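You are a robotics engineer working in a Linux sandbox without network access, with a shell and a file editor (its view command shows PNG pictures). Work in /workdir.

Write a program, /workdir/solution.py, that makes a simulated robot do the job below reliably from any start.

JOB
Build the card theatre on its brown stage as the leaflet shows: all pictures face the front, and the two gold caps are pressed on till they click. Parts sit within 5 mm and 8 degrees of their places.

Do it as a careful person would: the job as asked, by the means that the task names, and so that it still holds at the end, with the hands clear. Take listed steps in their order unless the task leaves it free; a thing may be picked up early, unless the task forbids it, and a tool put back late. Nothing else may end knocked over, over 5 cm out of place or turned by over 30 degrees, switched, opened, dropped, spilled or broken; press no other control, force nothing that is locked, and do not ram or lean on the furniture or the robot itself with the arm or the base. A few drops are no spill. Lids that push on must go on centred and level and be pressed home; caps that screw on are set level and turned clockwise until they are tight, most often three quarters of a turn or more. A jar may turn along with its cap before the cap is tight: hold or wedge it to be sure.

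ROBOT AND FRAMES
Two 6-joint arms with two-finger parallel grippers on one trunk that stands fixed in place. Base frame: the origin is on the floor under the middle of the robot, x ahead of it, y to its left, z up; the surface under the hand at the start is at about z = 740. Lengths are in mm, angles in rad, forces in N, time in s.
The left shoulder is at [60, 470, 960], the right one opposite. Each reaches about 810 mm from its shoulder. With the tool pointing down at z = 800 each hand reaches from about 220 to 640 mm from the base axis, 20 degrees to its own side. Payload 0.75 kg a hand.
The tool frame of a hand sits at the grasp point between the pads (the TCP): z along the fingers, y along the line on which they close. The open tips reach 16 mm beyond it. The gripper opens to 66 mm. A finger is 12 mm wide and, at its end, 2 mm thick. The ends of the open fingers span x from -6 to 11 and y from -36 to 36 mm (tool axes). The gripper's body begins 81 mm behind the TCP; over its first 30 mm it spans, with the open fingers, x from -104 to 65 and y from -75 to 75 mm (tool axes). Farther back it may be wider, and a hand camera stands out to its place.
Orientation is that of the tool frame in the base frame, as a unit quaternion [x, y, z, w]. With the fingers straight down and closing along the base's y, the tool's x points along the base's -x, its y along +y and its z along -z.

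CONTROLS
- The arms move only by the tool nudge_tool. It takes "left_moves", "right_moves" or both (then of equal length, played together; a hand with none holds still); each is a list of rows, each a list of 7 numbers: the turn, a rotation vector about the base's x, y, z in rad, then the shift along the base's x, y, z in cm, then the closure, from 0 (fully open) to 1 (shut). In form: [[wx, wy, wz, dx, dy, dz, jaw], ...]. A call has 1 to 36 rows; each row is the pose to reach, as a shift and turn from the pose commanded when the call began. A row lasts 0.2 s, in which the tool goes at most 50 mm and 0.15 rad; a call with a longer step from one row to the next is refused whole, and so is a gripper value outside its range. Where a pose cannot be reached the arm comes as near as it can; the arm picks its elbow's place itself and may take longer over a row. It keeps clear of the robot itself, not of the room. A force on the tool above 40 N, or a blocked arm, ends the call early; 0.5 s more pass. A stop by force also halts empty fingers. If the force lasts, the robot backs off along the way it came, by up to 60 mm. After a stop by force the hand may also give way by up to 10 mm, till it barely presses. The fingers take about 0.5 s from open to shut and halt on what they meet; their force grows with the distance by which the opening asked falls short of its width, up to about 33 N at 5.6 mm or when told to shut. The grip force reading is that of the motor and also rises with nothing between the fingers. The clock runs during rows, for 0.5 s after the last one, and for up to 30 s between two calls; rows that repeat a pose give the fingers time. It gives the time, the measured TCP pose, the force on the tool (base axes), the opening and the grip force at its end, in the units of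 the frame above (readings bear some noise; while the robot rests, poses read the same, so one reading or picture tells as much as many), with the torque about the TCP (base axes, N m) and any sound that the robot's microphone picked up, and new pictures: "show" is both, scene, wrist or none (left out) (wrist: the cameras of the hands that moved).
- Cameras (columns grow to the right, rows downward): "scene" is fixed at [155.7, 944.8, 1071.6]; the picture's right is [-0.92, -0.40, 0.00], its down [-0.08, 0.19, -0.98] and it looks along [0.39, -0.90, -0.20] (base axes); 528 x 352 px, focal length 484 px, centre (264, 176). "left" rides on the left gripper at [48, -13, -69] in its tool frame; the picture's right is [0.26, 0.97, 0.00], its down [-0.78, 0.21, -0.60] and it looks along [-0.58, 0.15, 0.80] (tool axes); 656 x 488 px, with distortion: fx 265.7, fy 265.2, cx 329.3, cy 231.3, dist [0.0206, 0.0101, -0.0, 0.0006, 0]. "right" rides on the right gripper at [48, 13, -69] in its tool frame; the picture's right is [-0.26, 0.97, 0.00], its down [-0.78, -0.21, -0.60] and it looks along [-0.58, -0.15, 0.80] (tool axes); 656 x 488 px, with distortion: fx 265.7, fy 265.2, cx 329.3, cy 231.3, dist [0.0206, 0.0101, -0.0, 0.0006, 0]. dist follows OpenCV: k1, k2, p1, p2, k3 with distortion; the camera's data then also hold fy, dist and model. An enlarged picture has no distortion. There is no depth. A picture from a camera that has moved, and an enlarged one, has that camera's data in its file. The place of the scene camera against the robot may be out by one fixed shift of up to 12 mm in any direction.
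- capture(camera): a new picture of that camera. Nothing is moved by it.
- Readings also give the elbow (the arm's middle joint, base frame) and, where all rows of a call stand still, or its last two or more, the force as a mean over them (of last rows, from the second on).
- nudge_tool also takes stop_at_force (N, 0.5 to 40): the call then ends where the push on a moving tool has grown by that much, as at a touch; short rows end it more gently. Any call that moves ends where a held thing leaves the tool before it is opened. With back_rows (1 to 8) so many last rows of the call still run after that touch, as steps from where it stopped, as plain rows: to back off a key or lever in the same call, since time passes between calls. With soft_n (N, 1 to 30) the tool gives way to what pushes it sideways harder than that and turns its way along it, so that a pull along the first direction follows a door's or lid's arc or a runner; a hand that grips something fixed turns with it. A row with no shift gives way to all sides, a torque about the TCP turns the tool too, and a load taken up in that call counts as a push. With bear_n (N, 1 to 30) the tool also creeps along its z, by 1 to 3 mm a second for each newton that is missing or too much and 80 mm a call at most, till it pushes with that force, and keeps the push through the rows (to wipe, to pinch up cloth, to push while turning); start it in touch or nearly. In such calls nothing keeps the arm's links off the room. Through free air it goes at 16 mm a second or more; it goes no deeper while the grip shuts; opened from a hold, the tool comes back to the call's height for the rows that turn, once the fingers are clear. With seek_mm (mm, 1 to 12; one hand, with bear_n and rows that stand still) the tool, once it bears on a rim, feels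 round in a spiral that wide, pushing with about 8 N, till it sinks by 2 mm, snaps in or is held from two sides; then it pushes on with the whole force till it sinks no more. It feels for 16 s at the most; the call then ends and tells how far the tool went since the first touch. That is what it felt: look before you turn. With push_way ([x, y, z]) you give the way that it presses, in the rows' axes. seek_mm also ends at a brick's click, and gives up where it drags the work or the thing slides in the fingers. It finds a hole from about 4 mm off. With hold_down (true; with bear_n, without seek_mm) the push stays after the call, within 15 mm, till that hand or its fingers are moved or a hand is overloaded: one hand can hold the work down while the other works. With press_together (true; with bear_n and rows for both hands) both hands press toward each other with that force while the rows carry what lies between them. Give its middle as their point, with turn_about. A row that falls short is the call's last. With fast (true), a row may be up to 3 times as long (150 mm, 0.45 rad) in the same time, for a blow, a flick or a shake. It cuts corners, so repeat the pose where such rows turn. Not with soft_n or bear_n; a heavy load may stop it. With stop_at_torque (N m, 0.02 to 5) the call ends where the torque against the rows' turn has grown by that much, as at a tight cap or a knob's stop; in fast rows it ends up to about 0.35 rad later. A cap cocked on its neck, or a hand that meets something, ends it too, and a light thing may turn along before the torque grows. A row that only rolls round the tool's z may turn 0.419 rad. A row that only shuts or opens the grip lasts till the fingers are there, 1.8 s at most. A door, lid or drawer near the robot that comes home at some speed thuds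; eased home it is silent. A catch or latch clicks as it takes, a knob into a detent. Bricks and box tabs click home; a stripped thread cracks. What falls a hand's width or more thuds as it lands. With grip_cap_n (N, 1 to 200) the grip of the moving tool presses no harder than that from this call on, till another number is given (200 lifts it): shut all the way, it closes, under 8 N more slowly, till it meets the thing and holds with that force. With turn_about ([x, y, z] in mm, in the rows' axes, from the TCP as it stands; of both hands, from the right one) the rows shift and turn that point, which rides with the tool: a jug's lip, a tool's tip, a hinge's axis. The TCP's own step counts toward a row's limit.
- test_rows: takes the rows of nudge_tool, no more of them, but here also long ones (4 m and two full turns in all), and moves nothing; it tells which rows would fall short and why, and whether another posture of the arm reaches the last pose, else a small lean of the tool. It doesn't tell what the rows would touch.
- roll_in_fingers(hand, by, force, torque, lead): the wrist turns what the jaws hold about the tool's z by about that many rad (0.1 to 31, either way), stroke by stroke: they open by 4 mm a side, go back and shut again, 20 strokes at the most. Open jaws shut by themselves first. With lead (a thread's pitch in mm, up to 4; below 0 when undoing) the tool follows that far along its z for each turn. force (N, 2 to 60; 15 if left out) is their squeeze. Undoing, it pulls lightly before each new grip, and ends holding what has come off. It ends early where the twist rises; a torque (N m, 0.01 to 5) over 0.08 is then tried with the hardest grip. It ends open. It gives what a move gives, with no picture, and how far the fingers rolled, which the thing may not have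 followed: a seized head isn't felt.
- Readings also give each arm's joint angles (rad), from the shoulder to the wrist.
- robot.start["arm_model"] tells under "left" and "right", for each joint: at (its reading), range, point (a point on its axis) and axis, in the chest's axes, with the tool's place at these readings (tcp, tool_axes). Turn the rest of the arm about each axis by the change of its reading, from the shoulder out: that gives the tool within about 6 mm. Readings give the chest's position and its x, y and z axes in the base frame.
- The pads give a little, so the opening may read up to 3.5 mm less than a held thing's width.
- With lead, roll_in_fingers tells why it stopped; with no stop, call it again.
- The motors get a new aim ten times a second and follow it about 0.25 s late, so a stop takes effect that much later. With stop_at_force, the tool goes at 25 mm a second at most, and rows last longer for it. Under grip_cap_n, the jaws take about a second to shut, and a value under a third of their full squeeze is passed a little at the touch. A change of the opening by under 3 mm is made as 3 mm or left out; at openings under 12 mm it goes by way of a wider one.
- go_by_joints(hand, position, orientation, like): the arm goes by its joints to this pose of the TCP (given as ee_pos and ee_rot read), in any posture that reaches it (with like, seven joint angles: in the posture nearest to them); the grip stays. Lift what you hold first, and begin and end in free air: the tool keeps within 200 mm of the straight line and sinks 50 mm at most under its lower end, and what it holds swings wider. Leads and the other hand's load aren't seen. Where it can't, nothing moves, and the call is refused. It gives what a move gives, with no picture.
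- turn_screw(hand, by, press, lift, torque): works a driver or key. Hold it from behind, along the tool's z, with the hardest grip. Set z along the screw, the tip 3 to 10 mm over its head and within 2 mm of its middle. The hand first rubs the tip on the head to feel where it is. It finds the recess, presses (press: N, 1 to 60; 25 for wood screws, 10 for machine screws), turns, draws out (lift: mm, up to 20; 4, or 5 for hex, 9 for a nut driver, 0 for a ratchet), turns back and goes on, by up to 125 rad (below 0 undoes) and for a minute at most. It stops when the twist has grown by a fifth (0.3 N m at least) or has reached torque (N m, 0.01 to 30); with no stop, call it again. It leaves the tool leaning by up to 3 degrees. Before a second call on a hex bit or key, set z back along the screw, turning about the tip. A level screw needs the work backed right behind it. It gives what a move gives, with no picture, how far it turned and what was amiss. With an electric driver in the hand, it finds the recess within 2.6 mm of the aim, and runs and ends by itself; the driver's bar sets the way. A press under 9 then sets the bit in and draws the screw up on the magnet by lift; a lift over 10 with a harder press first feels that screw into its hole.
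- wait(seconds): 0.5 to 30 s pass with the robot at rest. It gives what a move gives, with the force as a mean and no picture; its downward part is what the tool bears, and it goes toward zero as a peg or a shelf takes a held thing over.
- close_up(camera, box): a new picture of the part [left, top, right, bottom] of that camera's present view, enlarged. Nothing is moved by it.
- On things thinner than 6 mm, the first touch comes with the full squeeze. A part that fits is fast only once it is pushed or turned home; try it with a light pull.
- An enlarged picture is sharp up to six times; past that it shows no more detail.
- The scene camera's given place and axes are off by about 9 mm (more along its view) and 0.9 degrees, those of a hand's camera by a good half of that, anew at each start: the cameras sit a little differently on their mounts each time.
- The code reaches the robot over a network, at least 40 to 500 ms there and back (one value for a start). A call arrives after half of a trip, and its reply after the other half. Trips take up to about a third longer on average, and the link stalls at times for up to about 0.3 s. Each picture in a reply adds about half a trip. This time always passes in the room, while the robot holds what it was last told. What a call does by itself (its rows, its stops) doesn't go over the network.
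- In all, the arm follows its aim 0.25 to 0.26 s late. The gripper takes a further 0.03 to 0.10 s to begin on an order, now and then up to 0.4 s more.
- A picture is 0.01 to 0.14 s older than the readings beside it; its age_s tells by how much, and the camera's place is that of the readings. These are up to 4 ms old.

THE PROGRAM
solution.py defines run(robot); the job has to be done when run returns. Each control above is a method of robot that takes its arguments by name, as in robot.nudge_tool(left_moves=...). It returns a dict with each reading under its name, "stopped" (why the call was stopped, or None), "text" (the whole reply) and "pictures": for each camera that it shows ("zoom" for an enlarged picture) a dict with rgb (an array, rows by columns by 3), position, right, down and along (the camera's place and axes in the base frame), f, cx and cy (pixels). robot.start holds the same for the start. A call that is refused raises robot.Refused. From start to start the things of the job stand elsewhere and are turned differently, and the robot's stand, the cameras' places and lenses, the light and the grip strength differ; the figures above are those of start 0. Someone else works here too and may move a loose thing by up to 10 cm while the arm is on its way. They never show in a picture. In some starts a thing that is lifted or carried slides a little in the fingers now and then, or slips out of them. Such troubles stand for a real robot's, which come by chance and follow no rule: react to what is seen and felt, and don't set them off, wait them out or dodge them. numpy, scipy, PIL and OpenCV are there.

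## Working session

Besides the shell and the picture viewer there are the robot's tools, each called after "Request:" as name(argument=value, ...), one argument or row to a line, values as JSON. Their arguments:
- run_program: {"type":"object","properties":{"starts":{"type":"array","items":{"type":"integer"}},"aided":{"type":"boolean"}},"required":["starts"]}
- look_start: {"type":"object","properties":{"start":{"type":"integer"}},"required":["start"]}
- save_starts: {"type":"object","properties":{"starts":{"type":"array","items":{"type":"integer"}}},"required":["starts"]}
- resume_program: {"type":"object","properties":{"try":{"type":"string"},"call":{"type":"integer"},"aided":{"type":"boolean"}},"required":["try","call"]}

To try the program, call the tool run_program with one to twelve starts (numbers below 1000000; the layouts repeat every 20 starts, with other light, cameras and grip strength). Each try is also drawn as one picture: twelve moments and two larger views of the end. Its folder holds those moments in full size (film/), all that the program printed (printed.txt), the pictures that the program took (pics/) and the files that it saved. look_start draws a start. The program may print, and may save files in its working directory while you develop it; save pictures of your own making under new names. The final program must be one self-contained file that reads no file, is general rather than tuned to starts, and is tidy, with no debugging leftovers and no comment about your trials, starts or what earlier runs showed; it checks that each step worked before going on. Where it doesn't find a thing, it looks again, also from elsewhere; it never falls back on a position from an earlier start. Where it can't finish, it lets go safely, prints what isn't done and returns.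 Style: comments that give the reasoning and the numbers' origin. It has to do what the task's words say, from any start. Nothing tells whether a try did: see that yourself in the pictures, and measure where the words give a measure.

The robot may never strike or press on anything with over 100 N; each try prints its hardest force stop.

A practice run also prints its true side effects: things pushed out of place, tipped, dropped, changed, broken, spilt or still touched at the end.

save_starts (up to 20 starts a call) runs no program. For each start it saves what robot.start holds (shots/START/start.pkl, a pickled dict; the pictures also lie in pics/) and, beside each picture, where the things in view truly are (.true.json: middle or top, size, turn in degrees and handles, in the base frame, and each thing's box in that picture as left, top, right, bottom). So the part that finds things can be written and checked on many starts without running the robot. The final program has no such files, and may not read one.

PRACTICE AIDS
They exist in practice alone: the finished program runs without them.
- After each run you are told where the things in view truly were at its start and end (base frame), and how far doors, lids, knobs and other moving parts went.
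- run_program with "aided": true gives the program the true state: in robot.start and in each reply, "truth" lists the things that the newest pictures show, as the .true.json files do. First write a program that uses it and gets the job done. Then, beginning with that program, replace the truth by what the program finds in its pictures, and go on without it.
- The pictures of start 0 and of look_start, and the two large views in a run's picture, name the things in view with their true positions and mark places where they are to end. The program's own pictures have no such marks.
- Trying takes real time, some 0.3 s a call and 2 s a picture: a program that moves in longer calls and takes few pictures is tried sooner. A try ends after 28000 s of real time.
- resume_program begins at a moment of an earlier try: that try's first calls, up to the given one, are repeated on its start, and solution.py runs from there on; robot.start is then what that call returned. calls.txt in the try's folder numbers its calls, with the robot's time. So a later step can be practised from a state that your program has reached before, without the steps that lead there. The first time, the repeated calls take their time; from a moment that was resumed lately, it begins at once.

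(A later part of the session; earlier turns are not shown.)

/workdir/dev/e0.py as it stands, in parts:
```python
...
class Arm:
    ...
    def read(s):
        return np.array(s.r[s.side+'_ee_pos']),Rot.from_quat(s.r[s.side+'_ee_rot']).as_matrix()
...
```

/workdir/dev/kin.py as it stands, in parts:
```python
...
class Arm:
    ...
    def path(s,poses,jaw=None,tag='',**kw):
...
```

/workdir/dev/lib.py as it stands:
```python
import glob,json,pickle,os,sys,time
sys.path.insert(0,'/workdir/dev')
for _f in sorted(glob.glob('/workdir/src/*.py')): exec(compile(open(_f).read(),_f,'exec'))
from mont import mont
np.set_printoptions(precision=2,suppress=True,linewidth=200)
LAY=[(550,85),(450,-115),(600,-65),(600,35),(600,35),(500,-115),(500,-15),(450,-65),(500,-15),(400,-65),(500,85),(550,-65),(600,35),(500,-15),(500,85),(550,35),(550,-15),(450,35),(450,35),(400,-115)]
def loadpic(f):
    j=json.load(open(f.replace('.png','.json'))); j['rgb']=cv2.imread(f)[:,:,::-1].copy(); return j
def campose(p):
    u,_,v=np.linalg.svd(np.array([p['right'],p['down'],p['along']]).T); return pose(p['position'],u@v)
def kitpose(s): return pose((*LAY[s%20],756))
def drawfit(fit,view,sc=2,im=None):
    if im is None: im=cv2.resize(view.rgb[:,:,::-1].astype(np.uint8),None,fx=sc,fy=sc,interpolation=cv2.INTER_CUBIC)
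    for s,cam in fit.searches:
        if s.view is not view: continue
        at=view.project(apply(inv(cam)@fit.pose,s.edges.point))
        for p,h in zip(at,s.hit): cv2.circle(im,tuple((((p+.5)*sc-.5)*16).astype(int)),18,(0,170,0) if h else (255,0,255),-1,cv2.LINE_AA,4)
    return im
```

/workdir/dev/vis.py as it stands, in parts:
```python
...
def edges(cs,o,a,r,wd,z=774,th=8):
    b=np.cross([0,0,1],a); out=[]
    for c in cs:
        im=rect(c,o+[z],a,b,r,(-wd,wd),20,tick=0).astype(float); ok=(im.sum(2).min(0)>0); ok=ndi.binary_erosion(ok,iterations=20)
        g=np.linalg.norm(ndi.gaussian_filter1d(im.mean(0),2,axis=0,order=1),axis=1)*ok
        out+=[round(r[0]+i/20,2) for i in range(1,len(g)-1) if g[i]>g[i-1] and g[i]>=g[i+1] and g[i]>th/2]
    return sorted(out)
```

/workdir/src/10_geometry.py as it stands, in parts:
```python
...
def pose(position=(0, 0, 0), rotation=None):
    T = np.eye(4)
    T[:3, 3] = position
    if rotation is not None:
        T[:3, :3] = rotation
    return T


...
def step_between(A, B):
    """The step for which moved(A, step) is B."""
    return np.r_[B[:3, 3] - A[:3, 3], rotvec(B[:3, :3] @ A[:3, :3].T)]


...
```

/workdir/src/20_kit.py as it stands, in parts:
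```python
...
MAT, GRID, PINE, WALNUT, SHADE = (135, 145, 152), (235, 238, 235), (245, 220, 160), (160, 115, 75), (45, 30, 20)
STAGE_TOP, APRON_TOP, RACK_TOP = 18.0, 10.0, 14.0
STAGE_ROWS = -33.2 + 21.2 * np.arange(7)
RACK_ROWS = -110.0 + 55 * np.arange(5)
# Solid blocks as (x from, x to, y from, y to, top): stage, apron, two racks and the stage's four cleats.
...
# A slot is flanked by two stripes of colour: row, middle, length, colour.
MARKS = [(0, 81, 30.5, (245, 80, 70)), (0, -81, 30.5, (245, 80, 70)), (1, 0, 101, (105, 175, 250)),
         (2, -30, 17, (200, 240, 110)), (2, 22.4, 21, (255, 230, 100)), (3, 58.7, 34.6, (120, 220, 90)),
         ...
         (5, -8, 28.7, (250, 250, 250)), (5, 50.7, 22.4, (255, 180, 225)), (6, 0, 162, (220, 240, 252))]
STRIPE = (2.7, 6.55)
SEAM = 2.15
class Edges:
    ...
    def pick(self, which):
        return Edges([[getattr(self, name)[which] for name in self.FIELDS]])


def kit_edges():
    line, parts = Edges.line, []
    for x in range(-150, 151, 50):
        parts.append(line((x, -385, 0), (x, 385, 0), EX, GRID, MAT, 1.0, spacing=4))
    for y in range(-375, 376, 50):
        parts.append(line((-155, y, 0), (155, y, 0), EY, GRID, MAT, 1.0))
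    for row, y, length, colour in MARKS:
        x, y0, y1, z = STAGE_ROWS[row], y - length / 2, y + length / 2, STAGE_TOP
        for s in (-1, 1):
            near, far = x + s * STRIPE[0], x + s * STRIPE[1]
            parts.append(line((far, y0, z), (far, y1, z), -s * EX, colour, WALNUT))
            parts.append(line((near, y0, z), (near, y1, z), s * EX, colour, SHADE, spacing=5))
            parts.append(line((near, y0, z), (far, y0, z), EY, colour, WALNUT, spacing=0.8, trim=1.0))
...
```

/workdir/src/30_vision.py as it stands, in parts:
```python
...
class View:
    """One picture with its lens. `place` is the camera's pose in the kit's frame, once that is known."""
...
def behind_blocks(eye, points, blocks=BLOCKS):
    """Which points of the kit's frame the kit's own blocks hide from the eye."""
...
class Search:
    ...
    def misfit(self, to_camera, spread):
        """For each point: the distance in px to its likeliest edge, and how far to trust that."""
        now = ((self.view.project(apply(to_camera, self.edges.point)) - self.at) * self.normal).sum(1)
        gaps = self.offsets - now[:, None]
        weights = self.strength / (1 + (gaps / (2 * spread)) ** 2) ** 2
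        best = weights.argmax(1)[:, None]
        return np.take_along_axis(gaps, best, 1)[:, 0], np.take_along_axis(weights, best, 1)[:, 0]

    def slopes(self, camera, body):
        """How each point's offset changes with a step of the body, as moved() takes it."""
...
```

View /workdir/runs/004_start6/leaf.png

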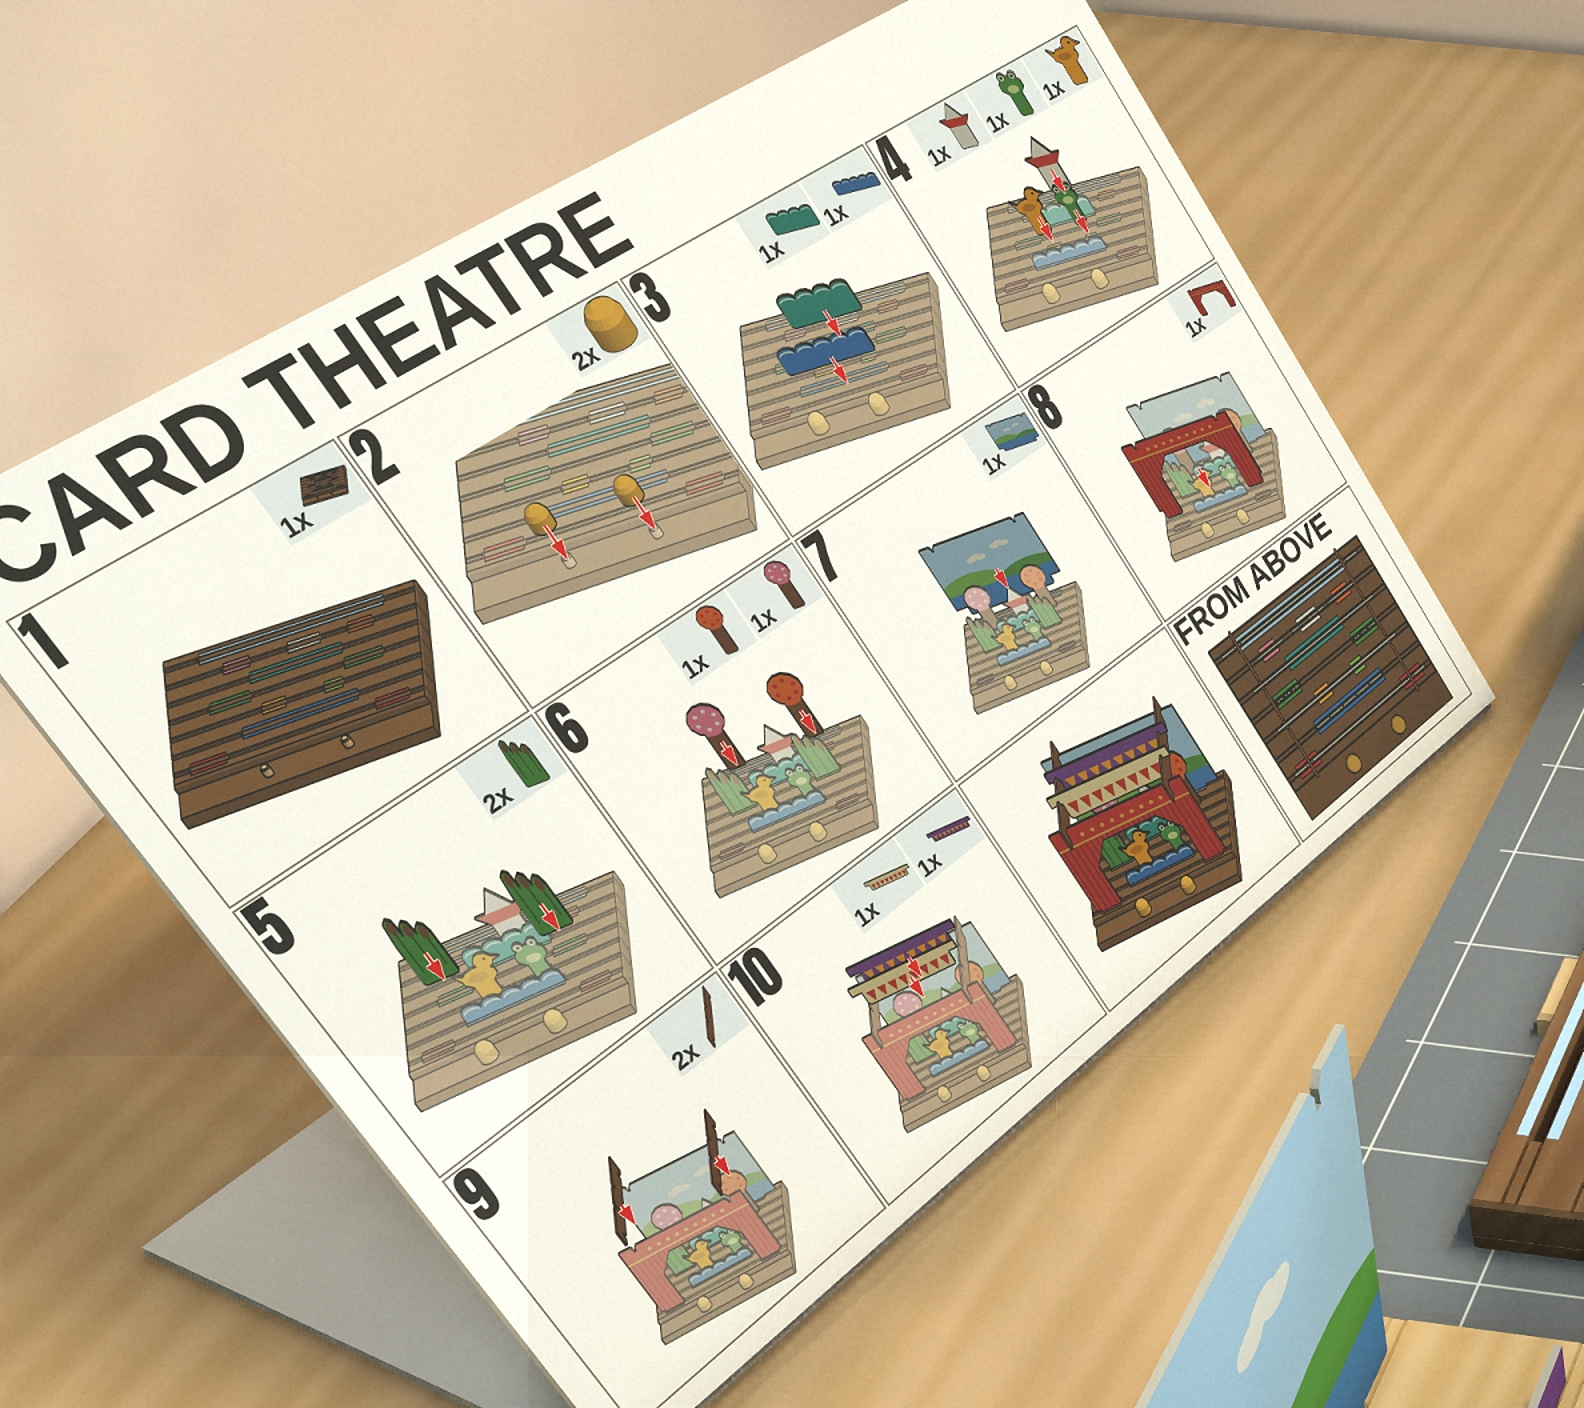

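```bash
cd /workdir && ls runs/011_start6/pics | head -100 | tr '\n' ' '; cat dev/mont.py; cat shots/6/pics/*scene*.true.json | head -c 3500; ls shots/6 shots/6/pics
```

```text
000_left.json 000_left.png 000_right.json 000_right.png 000_scene.json 000_scene.png 003_left.json 003_left.png 004_zoom.json 004_zoom.png 005_zoom.json 005_zoom.png 008_left.json 008_left.png 009_zoom.json 009_zoom.png 010_zoom.json 010_zoom.png 013_left.json 013_left.png 014_zoom.json 014_zoom.png 015_zoom.json 015_zoom.png 020_left.json 020_left.png 021_zoom.json 021_zoom.png 022_zoom.json 022_zoom.png 024_zoom.json 024_zoom.png 025_zoom.json 025_zoom.png 026_zoom.json 026_zoom.png 027_zoom.json 027_zoom.png 028_zoom.json 028_zoom.png 029_zoom.json 029_zoom.png 033_left.json 033_left.png 034_zoom.json 034_zoom.png 035_zoom.json 035_zoom.png 036_zoom.json 036_zoom.png 037_zoom.json 037_zoom.png 038_zoom.json 038_zoom.png 039_zoom.json 039_zoom.png 040_zoom.json 040_zoom.png 041_zoom.json 041_zoom.png 047_left.json 047_left.png 048_zoom.json 048_zoom.png 049_zoom.json 049_zoom.png 050_zoom.json 050_zoom.png 051_zoom.json 051_zoom.png 052_zoom.json 052_zoom.png 053_zoom.json 053_zoom.png 054_zoom.json 054_zoom.png 055_zoom.json 055_zoom.png 060_right.json 060_right.png 061_zoom.json 061_zoom.png 062_zoom.json 062_zoom.png 065_right.json 065_right.png 066_zoom.json 066_zoom.png 067_zoom.json 067_zoom.png 070_right.json 070_right.png 071_zoom.json 071_zoom.png 072_zoom.json 072_zoom.png 077_right.json 077_right.png 078_zoom.json 078_zoom.png import sys,cv2,numpy as np
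def mont(ims,cols,out,scale=1.0):
    ims=[cv2.imread(i) if isinstance(i,str) else i for i in ims]
    h=max(i.shape[0] for i in ims); w=max(i.shape[1] for i in ims)
    ims=[np.pad(i,((0,h-i.shape[0]),(0,w-i.shape[1]),(0,0))) for i in ims]
    while len(ims)%cols: ims.append(np.zeros_like(ims[0]))
    m=np.vstack([np.hstack(ims[i:i+cols]) for i in range(0,len(ims),cols)])
    if scale!=1: m=cv2.resize(m,None,fx=scale,fy=scale,interpolation=cv2.INTER_AREA if scale<1 else cv2.INTER_CUBIC)
    cv2.imwrite(out,m)
if __name__=='__main__': mont(sys.argv[3:],int(sys.argv[1]),'/tmp/a.png',float(sys.argv[2]))
{"time_s": 0.0, "things": [{"name": "blue waves card", "centre": [390.0, 302.0, 775.0], "size": [100.0, 2.0, 30.0], "yaw": -90.0, "tilt": 0, "foot_top_z": [760.0, 790.0], "box": [255, 274, 265, 324]}, {"name": "teal waves card", "centre": [390.0, -227.0, 779.0], "size": [80.0, 2.0, 38.0], "yaw": -90.0, "tilt": 0, "foot_top_z": [760.0, 798.0], "box": [288, 130, 293, 151]}, {"name": "duck figure", "centre": [390.0, 189.0, 790.0], "size": [49.0, 2.0, 61.0], "yaw": -90.0, "tilt": 0, "foot_top_z": [760.0, 821.0], "box": [267, 234, 271, 259]}, {"name": "frog figure", "centre": [390.0, -307.0, 787.0], "size": [29.0, 2.0, 55.0], "yaw": -90.0, "tilt": 0, "foot_top_z": [760.0, 815.0]}, {"name": "boat figure", "centre": [390.0, -367.0, 797.0], "size": [48.0, 2.0, 74.0], "yaw": -90.0, "tilt": 0, "foot_top_z": [760.0, 834.0]}, {"name": "reeds card", "centre": [445.0, 197.0, 800.0], "size": [34.0, 2.0, 80.0], "yaw": -90.0, "tilt": 0, "foot_top_z": [760.0, 840.0], "box": [240, 233, 244, 260]}, {"name": "reeds card", "centre": [445.0, -227.0, 800.0], "size": [34.0, 2.0, 80.0], "yaw": -90.0, "tilt": 0, "foot_top_z": [760.0, 840.0], "box": [270, 123, 273, 145]}, {"name": "blossom tree", "centre":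 [443.0, 297.0, 808.0], "size": [42.0, 2.0, 95.0], "yaw": -90.0, "tilt": 2, "foot_top_z": [760.0, 855.0], "box": [229, 261, 236, 299]}, {"name": "autumn tree", "centre": [443.0, -327.0, 808.0], "size": [42.0, 2.0, 95.0], "yaw": -90.0, "tilt": 2, "foot_top_z": [760.0, 855.0], "box": [275, 98, 279, 125]}, {"name": "backdrop", "centre": [608.0, 257.0, 827.0], "size": [200.0, 2.0, 135.0], "yaw": -90.0, "tilt": 1, "foot_top_z": [760.0, 895.0], "box": [127, 188, 173, 306]}, {"name": "curtain arch", "centre": [613.0, -287.0, 827.0], "size": [200.0, 2.0, 135.0], "yaw": -90.0, "tilt": 2, "foot_top_z": [760.0, 895.0], "box": [207, 73, 228, 142]}, {"name": "roof rail", "centre": [500.0, 257.0, 773.0], "size": [156.0, 2.0, 27.0], "yaw": -90.0, "tilt": 0, "foot_top_z": [760.0, 787.0], "box": [198, 239, 219, 306]}, {"name": "roof rail", "centre": [500.0, -287.0, 773.0], "size": [156.0, 2.0, 27.0], "yaw": -90.0, "tilt": 0, "foot_top_z": [760.0, 787.0], "box": [251, 111, 261, 143]}, {"name": "purple bunting card", "centre": [555.0, 257.0, 779.0], "size": [180.0, 2.0, 38.0], "yaw": -90.0, "tilt": 0, "foot_top_z": [760.0, 798.0], "box": [166, 228, 196, 303]}, {"name": "cream bunting card", "centre": [555.0, -287.0, 779.0], "size": [180.0, 2.0, 38.0], "yaw": -90.0, "tilt": 0, "foot_top_z": [760.0, 798.0], "box": [231, 104, 244, 140]}, {"name": "footlight cap", "centre": [375.0, 69.0, 765.0], "size": [18.0, 18.0, 18.0], "yaw": -90.0, "tilt": 0, "foot_top_z": [756.0, 774.0], "box": [279, 214, 287, 223]}]}shots/6:
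pics
start.pkl

shots/6/pics:
000_left.json
000_left.png
000_left.true.json
000_right.json
000_right.png
000_right.true.json
000_scene.json
000_scene.png
000_scene.true.json
```

```bash
cd /workdir && P=runs/011_start6/pics && python3 dev/mont.py 3 1 $P/020_left.png $P/033_left.png $P/047_left.png $P/077_right.png $P/090_right.png $P/104_right.png
```

```text
(no output)
```

View /tmp/a.png

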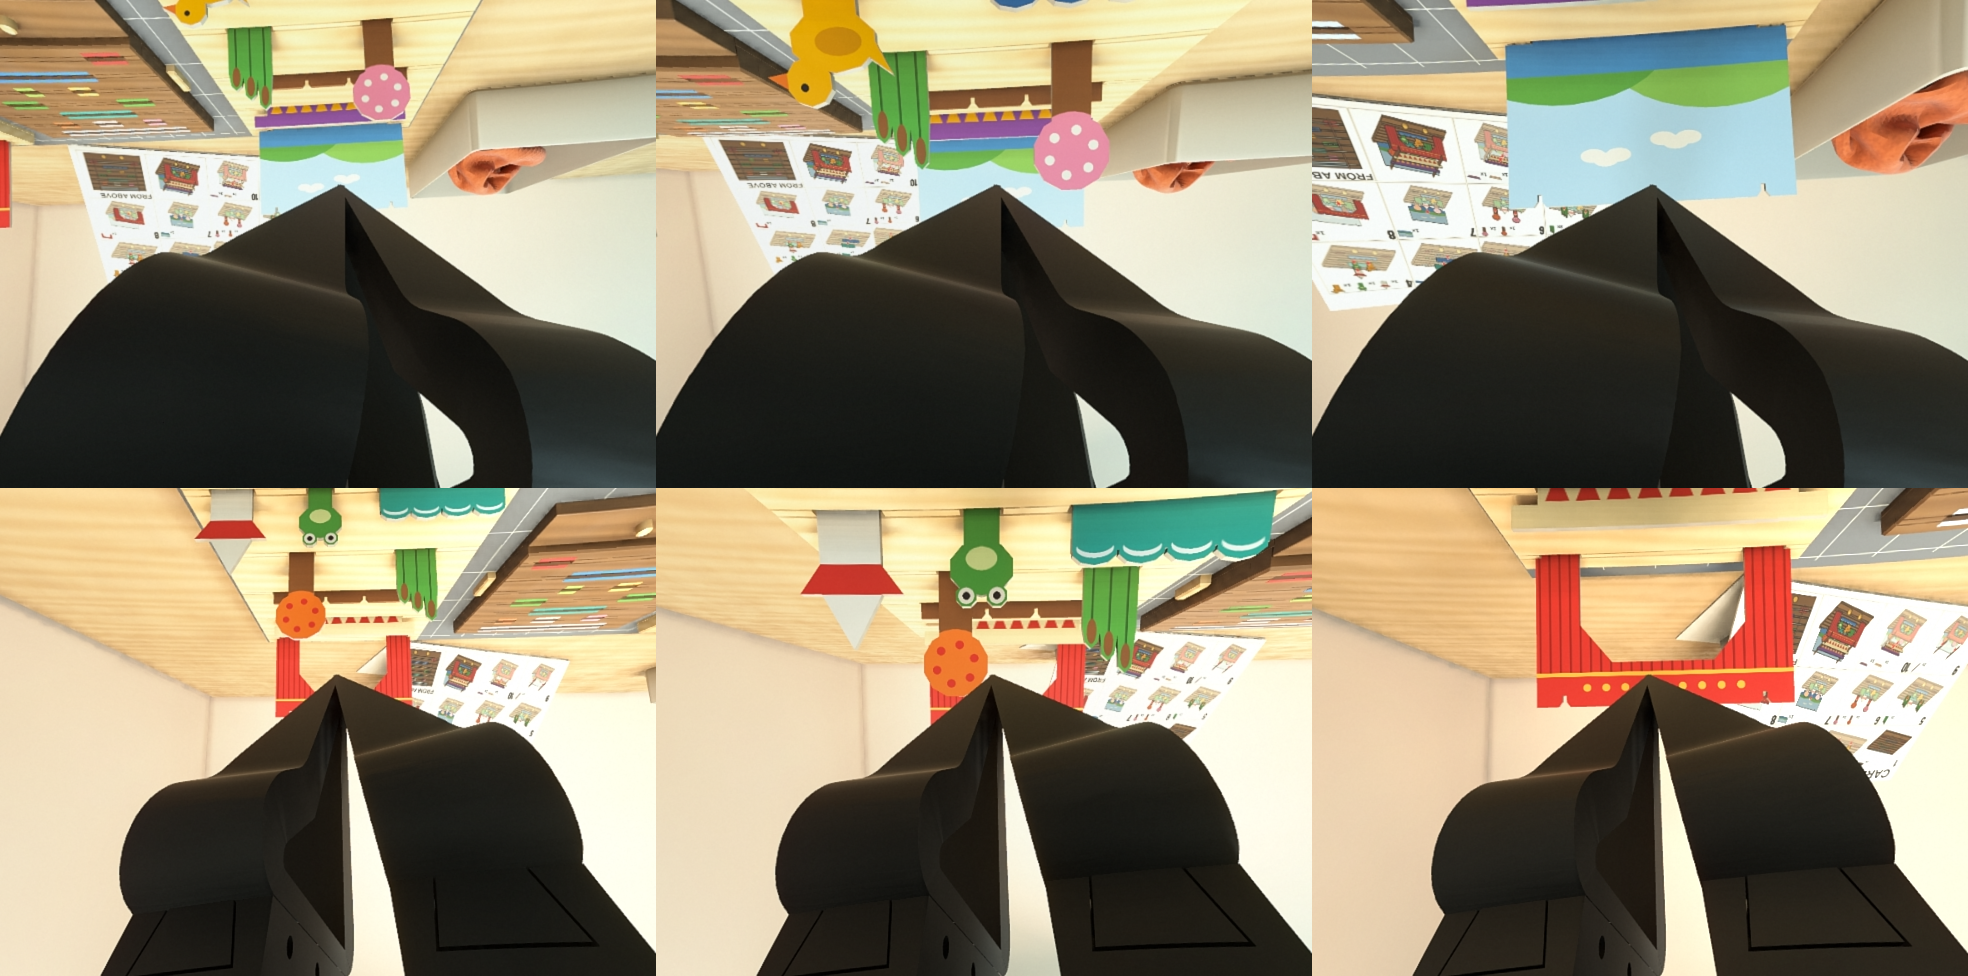

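```bash
cd /workdir && cat > /tmp/t.py <<'E'
exec(open('/workdir/dev/lib.py').read())
P=pickle.load(open('/tmp/poses.pkl','rb'))
for k,v in P.items(): print(k, v[:3,3] if hasattr(v,'shape') else type(v))
log=pickle.load(open('runs/011_start6/log.pkl','rb'))
for l in log[:6]:
    r=l[-1]; print(l[1],{k:(v if k not in('pictures','truth','text') else '..') for k,v in r.items()})
    for n,p in r['pictures'].items(): print(n,{k:(v if k!='rgb' else v.shape) for k,v in p.items()})
print(log[0][-1]['text'])
s=pickle.load(open('shots/3/start.pkl','rb')); print(s['arm_model']['left'], s['chest position'], s['chest axes'])
E
python3 /tmp/t.py | cut -c1-1500; cp /tmp/poses.pkl dev/poses.pkl
```

```text
runs/010_start9/pics/005_left.png [  -5.14 -181.    291.22]
runs/010_start9/pics/012_left.png [-299.83 -217.03  305.56]
runs/010_start9/pics/019_left.png [  2.54 -83.84 241.81]
runs/010_start9/pics/026_left.png [ -0.28 -47.86 147.4 ]
runs/010_start9/pics/033_left.png [-27.59 -95.55 237.72]
runs/010_start9/pics/048_right.png [  36.82 -170.81  299.04]
runs/010_start9/pics/055_right.png [ 289.17 -226.03  316.61]
runs/010_start9/pics/069_right.png [   8.68 -101.13  236.01]
runs/010_start9/pics/076_right.png [ 29.34 -85.39 268.38]
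runs/005_start6/pics/007_left.png [-48.56 -93.5  189.67]
runs/005_start6/pics/009_left.png [-22.18 -42.15 131.39]
runs/005_start6/pics/050_left.png [ 40.59 -10.42 180.7 ]
runs/005_start6/pics/052_left.png [ 28.9  -21.49 141.47]
runs/005_start6/pics/056_right.png [ 63.1  -88.76 211.01]
runs/005_start6/pics/059_right.png [ 31.68 -44.53 152.6 ]
runs/005_start6/pics/063_right.png [-55.19 -89.14 205.43]
 {'stopped': None, 'text': '..', 't': 1.7, 'left_ee_pos': [474.2, 260.5, 953.6], 'left_ee_rot': [-0.003, 1.0, 0.006, -0.011], 'left_wrist_force': [-8.6, 3.9, -1.4], 'left_moment': [0.08, 0.04, 0.11], 'left_finger_gap': 66.1, 'left_grip_force': 0.0, 'left_joint angles': [0.468, 0.414, 0.0, 1.351, 0.0, 1.403, 0.473], 'left_elbow': [216.0, 391.0, 1211.0], 'right_ee_pos': [322.6, -144.1, 1002.6], 'right_ee_rot': [-0.003, 1.0, -0.006, -0.006], 'right_wrist_force': [1.8, 3.3, 1.4], 'right_moment': [-0.11, 0.03, 0.02], 'right_finger_gap': 66.1, 'right_grip_force': 0.0, 'right_joint angles': [0.892, 0.222, 0.0, 1.473, 0.002, 1.464, 0.887], 'right_elbow': [137.8, -373.0, 1240.0], "left joints allow a turn about the tool's z of": [3.491, -2.443], 'chest position': [-0.0, 0.0, 960.0], 'chest axes': [[1.0, 0.0, 0.0], [0.0, 1.0, 0.0], [0.0, 0.0, 1.0]], 'truth': '..', 'pictures': '..'}
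 {'stopped': None, 'text': '..', 't': 3.6, 'left_ee_pos': [475.6, 259.6, 953.8], 'left_ee_rot': [-0.001, 1.0, 0.005, -0.01], 'left_wrist_force': [-7.6, 3.5, -1.5], 'left_mean force': [-8.31, 4.13, -1.56], 'left_moment': [0.05, -0.05, 0.07], 'left_finger_gap': 66.1, 'left_grip_force': 0.1, 'left_joint angles': [0.468, 0.415, 0.0, 1.346, 0.0, 1.403, 0.469], 'left_elbow': [216.9, 391.1, 1209.9], 'right_ee_pos': [322.5, -144.2, 1002.5], 'right_ee_rot': [-0.003, 1.0, -0.006, -0.006], 'right_wrist_force': [2.1, 3.0, 0.4], 'right_mean force': [1.67, 2.23, 1.29], 'right_moment': [-0.1, -0.02, 0.01], 'right_finger_gap': 66.1, 'right_grip_force': 0.1, 'right_joint angles': [0.892, 0.222, 0.0, 1.473, 0.002, 1.464, 0.887], 'right_elbow': [137.8, -373.0, 1240.0], "left joints allow a turn about the tool's z of": [3.491, -2.443], 'chest position': [-0.0, 0.0, 960.0], 'chest axes': [[1.0, 0.0, 0.0], [0.0, 1.0, 0.0], [0.0, 0.0, 1.0]], 'truth': '..', 'pictures': '..'}
pic {'stopped': None, 'text': '..', 'taken': '', 'truth': '..', 'pictures': '..'}
left {'position': array([ 429.4,  246.7, 1023.9]), 'right': array([-0.26,  0.97,  0.02]), 'down': array([0.79, 0.2 , 0.58]), 'along': array([ 0.56,  0.16, -0.81]), 'f': 265.7, 'cx': 329.3, 'cy': 231.3, 'fy': 265.2, 'dist': array([ 0.02,  0.01, -0.  ,  0.  ,  0.  ]), 'model': 'radial', 'age_s': 0.046, 'rgb': (488, 656, 3)}
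zoom {'stopped': None, 'text': '..', '4.01 times; it has an f, cx and cy of its own': '', 'truth': '..', 'pictures': '..'}
zoom {'position': array([ 429.5,  246.7, 1023.9]), 'right': array([-0.26,  0.97,  0.02]), 'down': array([0.79, 0.2 , 0.58]), 'along': array([ 0.56,  0.16, -0.81]), 'f': 1065.0, 'cx': 659.1, 'cy': 405.6, 'age_s': 0.042, 'rgb': (489, 656, 3)}
zoom {'stopped': None, 'text': '..', '4.01 times; it has an f, cx and cy of its own': '', 'truth': '..', 'pictures': '..'}
zoom {'position': array([ 429.6,  246.6, 1024. ]), 'right': array([-0.26,  0.97,  0.02]), 'down': array([0.79, 0.2 , 0.58]), 'along': array([ 0.56,  0.16, -0.81]), 'f': 1065.0, 'cx': 7.7, 'cy': 405.6, 'age_s': 0.048, 'rgb': (489, 656, 3)}
 {'stopped': None, 'text': '..', 't': 7.3, 'left_ee_pos': [475.9, 259.1, 954.1], 'left_ee_rot': [0.001, 1.0, 0.004, -0.01], 'left_wrist_force': [-5.3, 3.5, -1.7], 'left_mean force': [-6.29, 2.75, -1.3], 'left_moment': [0.05, -0.05, 0.08], 'left_finger_gap': 32.9, 'left_grip_force': 0.2, 'left_joint angles': [0.468, 0.417, 0.0, 1.344, 0.002, 1.403, 0.464], 'left_elbow': [216.9, 391.1, 1209.9], 'right_ee_pos': [322.4, -144.3, 1002.4], 'right_ee_rot': [-0.003, 1.0, -0.007, -0.006], 'right_wrist_force': [0.2, 0.0, -0.6], 'right_mean force': [0.51, 0.66, -0.19], 'right_moment': [0.08, -0.07, -0.01], 'right_finger_gap': 66.1, 'right_grip_force': 0.1, 'right_joint angles': [0.892, 0.222, 0.0, 1.473, 0.002, 1.464, 0.887], 'right_elbow': [137.8, -373.0, 1240.0], "left joints allow a turn about the tool's z of": [3.491, -2.443], 'chest position': [-0.0, 0.0, 960.0], 'chest axes': [[1.0, 0.0, 0.0], [0.0, 1.0, 0.0], [0.0, 0.0, 1.0]], 'truth': '..', 'pictures': '..'}
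t: 1.7
left_ee_pos: [474.2, 260.5, 953.6]
left_ee_rot: [-0.003, 1.0, 0.006, -0.011]
left_wrist_force: [-8.6, 3.9, -1.4]
left_moment: [0.08, 0.04, 0.11]
left_finger_gap: 66.1
left_grip_force: 0.0
left_joint angles: [0.468, 0.414, 0.0, 1.351, 0.0, 1.403, 0.473]
left_elbow: [216.0, 391.0, 1211.0]
right_ee_pos: [322.6, -144.1, 1002.6]
right_ee_rot: [-0.003, 1.0, -0.006, -0.006]
right_wrist_force: [1.8, 3.3, 1.4]
right_moment: [-0.11, 0.03, 0.02]
right_finger_gap: 66.1
right_grip_force: 0.0
right_joint angles: [0.892, 0.222, 0.0, 1.473, 0.002, 1.464, 0.887]
right_elbow: [137.8, -373.0, 1240.0]
left joints allow a turn about the tool's z of: [3.491, -2.443]
chest position: [-0.0, 0.0, 960.0]
chest axes: [[1.0, 0.0, 0.0], [0.0, 1.0, 0.0], [0.0, 0.0, 1.0]]
{'at': [0.73059, 0.22113, 0.0, 1.44007, 0.00052, 1.50325, 0.72658], 'range': [[-3.05433, 3.05433], [-1.81514, 1.22173], [0.0, 0.0], [0.03491, 3.10669], [-3.05433, 3.05433], [-1.8326, 2.19911], [-3.05433, 3.05433]], 'point': [[60.0, 470.0, -48.0], [60.0, 470.0, 0.0], [60.0, 470.0, 0.0], [152.3, 387.3, 279.6], [300.6, 254.4, 261.6], [374.8, 188.0, 252.6], [373.0, 189.5, 147.8]], 'axis': [[0.0, 0.0, -1.0], [0.6673, 0.7448, 0.0], [0.0, 0.0, 0.0], [0.6673, 0.7448, 0.0], [-0.7417, 0.6646, 0.0903], [0.6673, 0.7448, -0.0005], [0.0173, -0.0149, 0.9997]], 'slides': [False, False, False, False, False, False, False], 'tcp': [371.4, 190.9, 52.9], 'tool_axes': [[-0.9999, 0.003, 0.0166], [0.0032, 0.9999, 0.0148], [-0.0165, 0.0149, -0.9998]]} [-0.3, 0.1, 959.9] [[1.0, 0.0, 0.0], [0.0, 1.0, 0.0], [0.0, 0.0, 1.0]]
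```

```bash
cd /workdir && cat >> dev/lib.py <<'E'
def zooms_after(f):
    d=os.path.dirname(f); n=int(os.path.basename(f)[:3]); out=[]
    while os.path.exists(f'{d}/{n+1:03d}_zoom.png'): n+=1; out.append(f'{d}/{n:03d}_zoom.png')
    return out
def darkmask(v):
    m=(cv2.GaussianBlur(v.rgb,(0,0),2).max(2)<75)&(np.ptp(cv2.GaussianBlur(v.rgb,(0,0),2),axis=2)<22)
    m=cv2.morphologyEx(m.astype(np.uint8),cv2.MORPH_OPEN,np.ones((9,9),np.uint8)); v.blind=cv2.dilate(m,np.ones((15,15),np.uint8))
def fitviews(views,kit,reaches=(4,2,1)):
    for _ in range(2):
        eye=inv(kit)[:3,3]; E=KIT_EDGES.pick(~behind_blocks(eye,KIT_EDGES.point))
        fit=Fit([(v,np.eye(4),E) for v in views],kit,np.diag([1e-3]*3+[10.]*3),reaches); kit=fit.pose
    for v in views: v.place=inv(kit)
    return fit
E
cat > /tmp/t.py <<'E'
exec(open('/workdir/dev/lib.py').read())
P=pickle.load(open('dev/poses.pkl','rb'))
from collections import defaultdict
acc=defaultdict(list)
for f,kit in P.items():
    z=zooms_after(f)
    if not z: continue
    views=[View(loadpic(g)) for g in z]
    for v in views: darkmask(v)
    fit=fitviews(views,kit)
    print(f,len(z),fit.found,round(fit.share,2),step_between(inv(kit),inv(fit.pose))[:3])
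    for s,cam in fit.searches:
        gap,w=s.misfit(fit.pose,2.0*max(1,s.view.f[0]/500))
        g=s.slopes(np.eye(4),fit.pose)[:,:3]@fit.pose[:3,:3]
        for p,a,gi,ga,wi,wd in zip(s.edges.point,s.edges.along,g,gap,w,s.edges.width):
            k=0 if abs(a[1])>.5 else 1
            extra=int(np.argmin(abs(STAGE_ROWS-p[0]))) if k==1 and p[2]==STAGE_TOP and abs(p[1])<109 else -1
            acc[('XY'[k],round(p[2],1),extra,round(p[k],2),wd)].append((gi[k],gi[2],ga,wi))
for k in sorted(acc):
    a=np.array(acc[k])
    if a[:,3].sum()<4 or k[1]==0: continue
    w=a[:,3].copy()
    for it in range(10):
        H=a[:,:2].T@(a[:,:2]*w[:,None])+np.diag([.01,3 if k[1]!=STAGE_TOP else 1e4]); x=np.linalg.solve(H,a[:,:2].T@(w*a[:,2])); r=a[:,2]-a[:,:2]@x; w=a[:,3]/(1+r**2)**2
    print(*k,'n',int(w.sum()),'/',len(a),'d',x,end=' | ')
E
python3 /tmp/t.py
```

```text
runs/010_start9/pics/005_left.png 3 1492 0.72 [3.28 2.66 2.13]
runs/010_start9/pics/012_left.png 3 1306 0.82 [0.48 0.47 0.26]
runs/010_start9/pics/019_left.png 3 822 0.91 [ 0.17 -0.06  0.06]
runs/010_start9/pics/026_left.png 3 434 0.83 [-0.12  0.08 -0.01]
runs/010_start9/pics/033_left.png 3 1116 0.93 [ 0.19  0.13 -0.  ]
runs/010_start9/pics/048_right.png 3 1402 0.71 [ 1.07 -1.62  1.04]
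runs/010_start9/pics/055_right.png 3 1368 0.81 [-0.59  1.94  0.92]
runs/010_start9/pics/069_right.png 3 819 0.89 [ 0.09 -0.24  0.05]
runs/010_start9/pics/076_right.png 3 1127 0.8 [0.16 0.04 0.17]
X 10.0 -1 -75.0 0.0 n 76 / 256 d [-0.41 -0.06] | X 14.0 -1 -126.0 0.0 n 16 / 58 d [-0.76  0.  ] | X 14.0 -1 -112.15 0.6 n 8 / 55 d [-0.14  0.01] | X 14.0 -1 -107.85 0.6 n 27 / 67 d [-0.14  0.04] | X 14.0 -1 -57.15 0.6 n 58 / 166 d [-0.03  0.06] | X 14.0 -1 -52.85 0.6 n 86 / 167 d [-0.02 -0.11] | X 14.0 -1 -2.15 0.6 n 47 / 212 d [0.38 0.06] | X 14.0 -1 2.15 0.6 n 43 / 217 d [0.4  0.04] | X 14.0 -1 52.85 0.6 n 9 / 177 d [ 0.9  -0.01] | X 14.0 -1 57.15 0.6 n 17 / 168 d [ 0.8  -0.04] | X 14.0 -1 126.0 0.0 n 53 / 148 d [0.48 0.  ] | X 18.0 -1 -39.75 0.0 n 32 / 97 d [0.02 0.  ] | X 18.0 -1 -35.9 0.0 n 30 / 47 d [0.11 0.  ] | X 18.0 -1 -35.35 0.6 n 99 / 129 d [-0.01  0.  ] | X 18.0 -1 -31.05 0.6 n 104 / 135 d [0.01 0.  ] | X 18.0 -1 -30.5 0.0 n 31 / 48 d [0.08 0.  ] | X 18.0 -1 -26.65 0.0 n 47 / 107 d [0.13 0.  ] | X 18.0 -1 -18.55 0.0 n 199 / 294 d [0.04 0.  ] | X 18.0 -1 -14.7 0.0 n 114 / 143 d [0.04 0.  ] | X 18.0 -1 -14.15 0.6 n 72 / 84 d [-0.03  0.  ] | X 18.0 -1 -9.85 0.6 n 72 / 84 d [-0.03  0.  ] | X 18.0 -1 -9.3 0.0 n 109 / 139 d [0.08 0.  ] | X 18.0 -1 -5.45 0.0 n 216 / 300 d [0.03 0.  ] | X 18.0 -1 2.65 0.0 n 77 / 101 d [0.02 0.  ] | X 18.0 -1 6.5 0.0 n 41 / 47 d [-0.  0.] | X 18.0 -1 7.05 0.6 n 129 / 149 d [-0.09  0.  ] | X 18.0 -1 11.35 0.6 n 126 / 150 d [-0.08 -0.  ] | X 18.0 -1 11.9 0.0 n 39 / 47 d [0.09 0.  ] | X 18.0 -1 15.75 0.0 n 82 / 103 d [0.04 0.  ] | X 18.0 -1 23.85 0.0 n 110 / 148 d [ 0.02 -0.  ] | X 18.0 -1 27.7 0.0 n 61 / 69 d [-0.02  0.  ] | X 18.0 -1 28.25 0.6 n 112 / 133 d [-0.11 -0.  ] | X 18.0 -1 32.55 0.6 n 109 / 132 d [-0.1 -0. ] | X 18.0 -1 33.1 0.0 n 57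 / 70 d [ 0.05 -0.  ] | X 18.0 -1 36.95 0.0 n 113 / 152 d [-0.01 -0.  ] | X 18.0 -1 45.05 0.0 n 208 / 263 d [ 0.02 -0.  ] | X 18.0 -1 48.9 0.0 n 114 / 127 d [-0.03  0.  ] | X 18.0 -1 49.45 0.6 n 76 / 97 d [-0.14 -0.  ] | X 18.0 -1 53.75 0.6 n 75 / 97 d [-0.12 -0.  ] | X 18.0 -1 54.3 0.0 n 102 / 129 d [ 0.07 -0.  ] | X 18.0 -1 58.15 0.0 n 228 / 274 d [ 0.01 -0.  ] | X 18.0 -1 66.25 0.0 n 150 / 200 d [-0.01  0.  ] | X 18.0 -1 70.1 0.0 n 87 / 101 d [-0.05 -0.  ] | X 18.0 -1 70.65 0.6 n 74 / 99 d [-0.13 -0.  ] | X 18.0 -1 74.95 0.6 n 74 / 101 d [-0.1 -0. ] | X 18.0 -1 75.5 0.0 n 78 / 103 d [0.08 0.  ] | X 18.0 -1 79.35 0.0 n 159 / 195 d [ 0.02 -0.  ] | X 18.0 -1 87.45 0.0 n 356 / 451 d [-0.01  0.  ] | X 18.0 -1 91.3 0.0 n 194 / 224 d [-0.07 -0.  ] | X 18.0 -1 91.85 0.6 n 14 / 21 d [-0.19 -0.  ] | X 18.0 -1 96.15 0.6 n 13 / 21 d [-0.16 -0.  ] | X 18.0 -1 96.7 0.0 n 169 / 214 d [0.09 0.  ] | X 18.0 -1 100.55 0.0 n 349 / 412 d [ 0.01 -0.  ] | X 18.0 -1 105.0 0.0 n 162 / 464 d [ 0.24 -0.  ] | Y 10.0 -1 -110.0 0.0 n 15 / 27 d [-0.3   0.18] | Y 10.0 -1 110.0 0.0 n 4 / 24 d [0.67 0.17] | Y 14.0 -1 -387.0 0.0 n 66 / 156 d [-0.19 -0.12] | Y 14.0 -1 -157.0 0.0 n 90 / 199 d [-0.18  1.05] | Y 14.0 -1 157.0 0.0 n 55 / 248 d [ 0.08 -0.3 ] | Y 14.0 -1 387.0 0.0 n 42 / 76 d [0.21 0.  ] | Y 18.0 -1 -110.0 0.0 n 49 / 188 d [ 0.18 -0.  ] | Y 18.0 -1 110.0 0.0 n 62 / 226 d [0.37 0.  ] | Y 18.0 0 -96.25 0.0 n 3 / 18 d [0.66 0.  ] | Y 18.0 0 -65.75 0.0 n 5 / 20 d [0.53 0.  ] | Y 18.0 0 65.75 0.0 n 4 / 20 d [-0.33 -0.  ] | Y 18.0 0 96.25 0.0 n 3 / 16 d [-0.52  0.  ] | Y 18.0 1 -50.5 0.0 n 8 / 24 d [0.12 0.  ] | Y 18.0 1 50.5 0.0 n 10 / 22 d [-0.11 -0.  ] | Y 18.0 2 -38.5 0.0 n 9 / 30 d [0.15 0.  ] | Y 18.0 2 -21.5 0.0 n 11 / 36 d [-0.17  0.  ] | Y 18.0 2 11.9 0.0 n 13 / 32 d [0.12 0.  ] | Y 18.0 2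 32.9 0.0 n 9 / 28 d [-0.5  0. ] | Y 18.0 3 -76.0 0.0 n 5 / 20 d [0.41 0.  ] | Y 18.0 3 -41.4 0.0 n 12 / 32 d [0.19 0.  ] | Y 18.0 3 41.4 0.0 n 12 / 27 d [-0.27  0.  ] | Y 18.0 3 76.0 0.0 n 6 / 16 d [-0.49  0.  ] | Y 18.0 4 -40.5 0.0 n 14 / 31 d [0.09 0.  ] | Y 18.0 4 40.5 0.0 n 13 / 29 d [-0.21  0.  ] | Y 18.0 5 -69.9 0.0 n 7 / 21 d [0.13 0.  ] | Y 18.0 5 -47.3 0.0 n 9 / 27 d [-0.2  0. ] | Y 18.0 5 -22.35 0.0 n 12 / 34 d [-0.09  0.  ] | Y 18.0 5 6.35 0.0 n 9 / 35 d [-0.01  0.  ] | Y 18.0 5 39.5 0.0 n 7 / 30 d [0.01 0.  ] | Y 18.0 5 61.9 0.0 n 6 / 19 d [-0.39  0.  ] | Y 18.0 6 81.0 0.0 n 3 / 15 d [-0.24  0.  ] | 
```

```bash
cd /workdir && cat > /tmp/t.py <<'E'
exec(open('/workdir/dev/lib.py').read())
from scipy.optimize import least_squares
P=pickle.load(open('dev/poses.pkl','rb'))
D=[]
for f,kit in P.items():
    z=zooms_after(f)
    if not z: continue
    views=[View(loadpic(g)) for g in z]
    for v in views: darkmask(v)
    fit=fitviews(views,kit); D.append(fit)
def groups(p): return np.where(p[:,2]==0,0,np.where(p[:,2]==STAGE_TOP,1,np.where(p[:,2]==RACK_TOP,2,3)))
n=len(D); x=np.zeros(6*n+12)
rows=[]
for i,fit in enumerate(D):
    for s,cam in fit.searches:
        J6=s.slopes(np.eye(4),fit.pose); g=J6[:,:3]@fit.pose[:3,:3]; p=s.edges.point; G=groups(p)
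        J=np.zeros((len(p),len(x))); J[:,6*i:6*i+6]=J6
        for k in range(3):
            m=G==k
            J[m,6*n+4*k]=(g[:,0]*p[:,0]/100)[m]; J[m,6*n+4*k+1]=(g[:,1]*p[:,1]/100)[m]; J[m,6*n+4*k+2]=g[m,0]; J[m,6*n+4*k+3]=g[m,2]
        rows.append((J,s.offsets,s.strength*((G<3)&((np.abs(s.edges.face).sum(1)+np.abs(s.edges.hidden).sum(1)==0)|(G==2)))[:,None]))
J,O,S=(np.concatenate([r[k] for r in rows]) for k in range(3))
for fixed in ([3,8,10],[0,1,2,3]):
  pri=np.zeros(len(x))+1e-6; pri[6*n+np.array(fixed)]=1e8; x*=0
  for sp in np.geomspace(4,.5,30):
    gaps=O-(J@x)[:,None]; w=S/(1+(gaps/2/sp)**2)**2; b=w.argmax(1); ii=np.arange(len(b)); w=w[ii,b]; o=O[ii,b]
    H=J.T@(J*w[:,None])+np.diag(pri); x=np.linalg.solve(H,J.T@(w*o))
  print(x[6*n:].reshape(3,4), np.sqrt(np.diag(np.linalg.inv(H)))[6*n:].reshape(3,4),w.sum(),np.median(abs(gaps[ii,b])[w>.1]))
E
python3 /tmp/t.py
```

```text
[[-0.92 -0.55 -0.32  0.  ]
 [-1.12 -1.28 -0.26  0.74]
 [ 0.   -0.34  0.    0.99]] [[0.06 0.06 0.04 0.  ]
 [0.06 0.07 0.04 0.06]
 [0.   0.05 0.   0.12]] 7370.876291069058 0.14339981022122694
[[-0.    0.    0.   -0.  ]
 [-0.33 -0.6   0.04  1.03]
 [ 0.73  0.38  0.27  1.19]] [[0.   0.   0.   0.  ]
 [0.03 0.05 0.02 0.06]
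 [0.05 0.03 0.04 0.12]] 7119.452503328622 0.17872701935932242
```

```bash
cd /workdir && python3 - <<'E'
import re
s=open('src/20_kit.py').read()
s=s.replace("18.0, 10.0, 14.0","18.8, 10.0, 15.0").replace("-33.2 + 21.2 *","-33.0 + 21 *")
a=s.index("MARKS = ["); b=s.index("STRIPE =")
s=s[:a]+'''MARKS = [(0, 80, 30, (245, 80, 70)), (0, -80, 30, (245, 80, 70)), (1, 0, 100, (105, 175, 250)),
         (2, -30, 16, (200, 240, 110)), (2, 22, 20, (255, 230, 100)), (3, 58, 34, (120, 220, 90)),
         (3, -58, 34, (120, 220, 90)), (4, 0, 80, (80, 235, 215)), (5, -58, 22, (255, 165, 90)),
         (5, -8, 28, (250, 250, 250)), (5, 50, 22, (255, 180, 225)), (6, 0, 160, (220, 240, 252))]
'''+s[b:]
s=s.replace("STRIPE = (2.7, 6.55)","STRIPE = (2.7, 6.5)")
s=s.replace("for x in range(-150, 151, 50):","for x in GRID_X:").replace("for y in range(-375, 376, 50):","for y in GRID_Y:")
s=s.replace("RACK_ROWS = ","GRID_X, GRID_Y = -0.2 + 49.62 * np.arange(-3, 4), 49.85 * np.arange(-7.5, 8)\nRACK_ROWS = ")
open('src/20_kit.py','w').write(s)
E
sed -i 's/for fixed in .*/for fixed in ([3,4,5,6],):/' /tmp/t.py; cat >> /tmp/t.py <<'E'
from collections import defaultdict
acc=defaultdict(list)
for fit in D:
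    for s,cam in fit.searches:
        gap,w=s.misfit(fit.pose,2.0*max(1,s.view.f[0]/500))
        g=s.slopes(np.eye(4),fit.pose)[:,:3]@fit.pose[:3,:3]
        for p,a,gi,ga,wi,wd,fa,hi in zip(s.edges.point,s.edges.along,g,gap,w,s.edges.width,s.edges.face,s.edges.hidden):
            k=0 if abs(a[1])>.5 else 1
            if p[2]==0 or fa.any() or hi.any(): acc[('XY'[k],round(p[2],1),round(p[k],2),int(fa.any()))].append((gi[k],gi[2],ga,wi))
print([round(f.share,2) for f in D])
for k in sorted(acc):
    a=np.array(acc[k])
    if a[:,3].sum()<4: continue
    w=a[:,3].copy()
    for it in range(10):
        H=a[:,:2].T@(a[:,:2]*w[:,None])+np.diag([.01,1e5]); x=np.linalg.solve(H,a[:,:2].T@(w*a[:,2])); r=a[:,2]-a[:,:2]@x; w=a[:,3]/(1+r**2)**2
    print(*k,'n',int(w.sum()),'/',len(a),'d %.2f'%x[0],end=' | ')
E
python3 /tmp/t.py; cp /tmp/t.py dev/bundle.py
```

```text
[[ 0.03 -0.06  0.01 -0.  ]
 [ 0.   -0.   -0.    0.03]
 [ 0.47 -0.08  0.19  0.67]] [[0.03 0.03 0.02 0.  ]
 [0.   0.   0.   0.05]
 [0.05 0.03 0.03 0.09]] 7573.868725940429 0.13677942673856774
[0.78, 0.83, 0.92, 0.86, 0.94, 0.73, 0.82, 0.92, 0.81]
X 0.0 -149.06 0 n 185 / 216 d -0.02 | X 0.0 -99.44 0 n 147 / 165 d 0.01 | X 0.0 -49.82 0 n 51 / 59 d -0.00 | X 0.0 -0.2 0 n 52 / 61 d -0.00 | X 0.0 49.42 0 n 61 / 71 d 0.02 | X 0.0 99.04 0 n 38 / 47 d 0.07 | X 0.0 148.66 0 n 233 / 317 d 0.04 | X 10.0 -75.0 0 n 104 / 256 d -0.04 | X 15.0 -126.0 0 n 18 / 57 d 0.46 | X 15.0 126.0 0 n 64 / 145 d -0.46 | X 18.8 105.0 0 n 90 / 456 d -0.66 | Y 0.0 -373.88 0 n 5 / 8 d 0.03 | Y 0.0 -324.03 0 n 6 / 13 d 0.01 | Y 0.0 -274.18 0 n 5 / 8 d -0.01 | Y 0.0 -174.48 0 n 6 / 8 d -0.06 | Y 0.0 -124.62 0 n 191 / 291 d -0.02 | Y 0.0 -74.78 0 n 114 / 146 d -0.01 | Y 0.0 -24.92 0 n 167 / 204 d -0.03 | Y 0.0 24.92 0 n 128 / 171 d -0.06 | Y 0.0 74.78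 0 n 89 / 105 d -0.03 | Y 0.0 124.62 0 n 192 / 256 d -0.11 | Y 0.0 174.48 0 n 9 / 11 d 0.03 | Y 0.0 224.32 0 n 8 / 16 d 0.06 | Y 10.0 -110.0 0 n 12 / 22 d -0.05 | Y 10.0 -110.0 1 n 3 / 5 d 0.28 | Y 10.0 110.0 0 n 5 / 21 d 0.23 | Y 15.0 -387.0 0 n 87 / 156 d 0.08 | Y 15.0 -157.0 0 n 59 / 74 d 0.20 | Y 15.0 -157.0 1 n 83 / 126 d -0.05 | Y 15.0 157.0 0 n 61 / 72 d -0.00 | Y 15.0 157.0 1 n 46 / 173 d 0.20 | Y 15.0 387.0 0 n 65 / 76 d -0.00 | Y 18.8 -110.0 0 n 18 / 131 d 0.72 | Y 18.8 -110.0 1 n 23 / 59 d -0.80 | Y 18.8 110.0 0 n 52 / 168 d -0.39 | Y 18.8 110.0 1 n 11 / 59 d -0.87 | 
```

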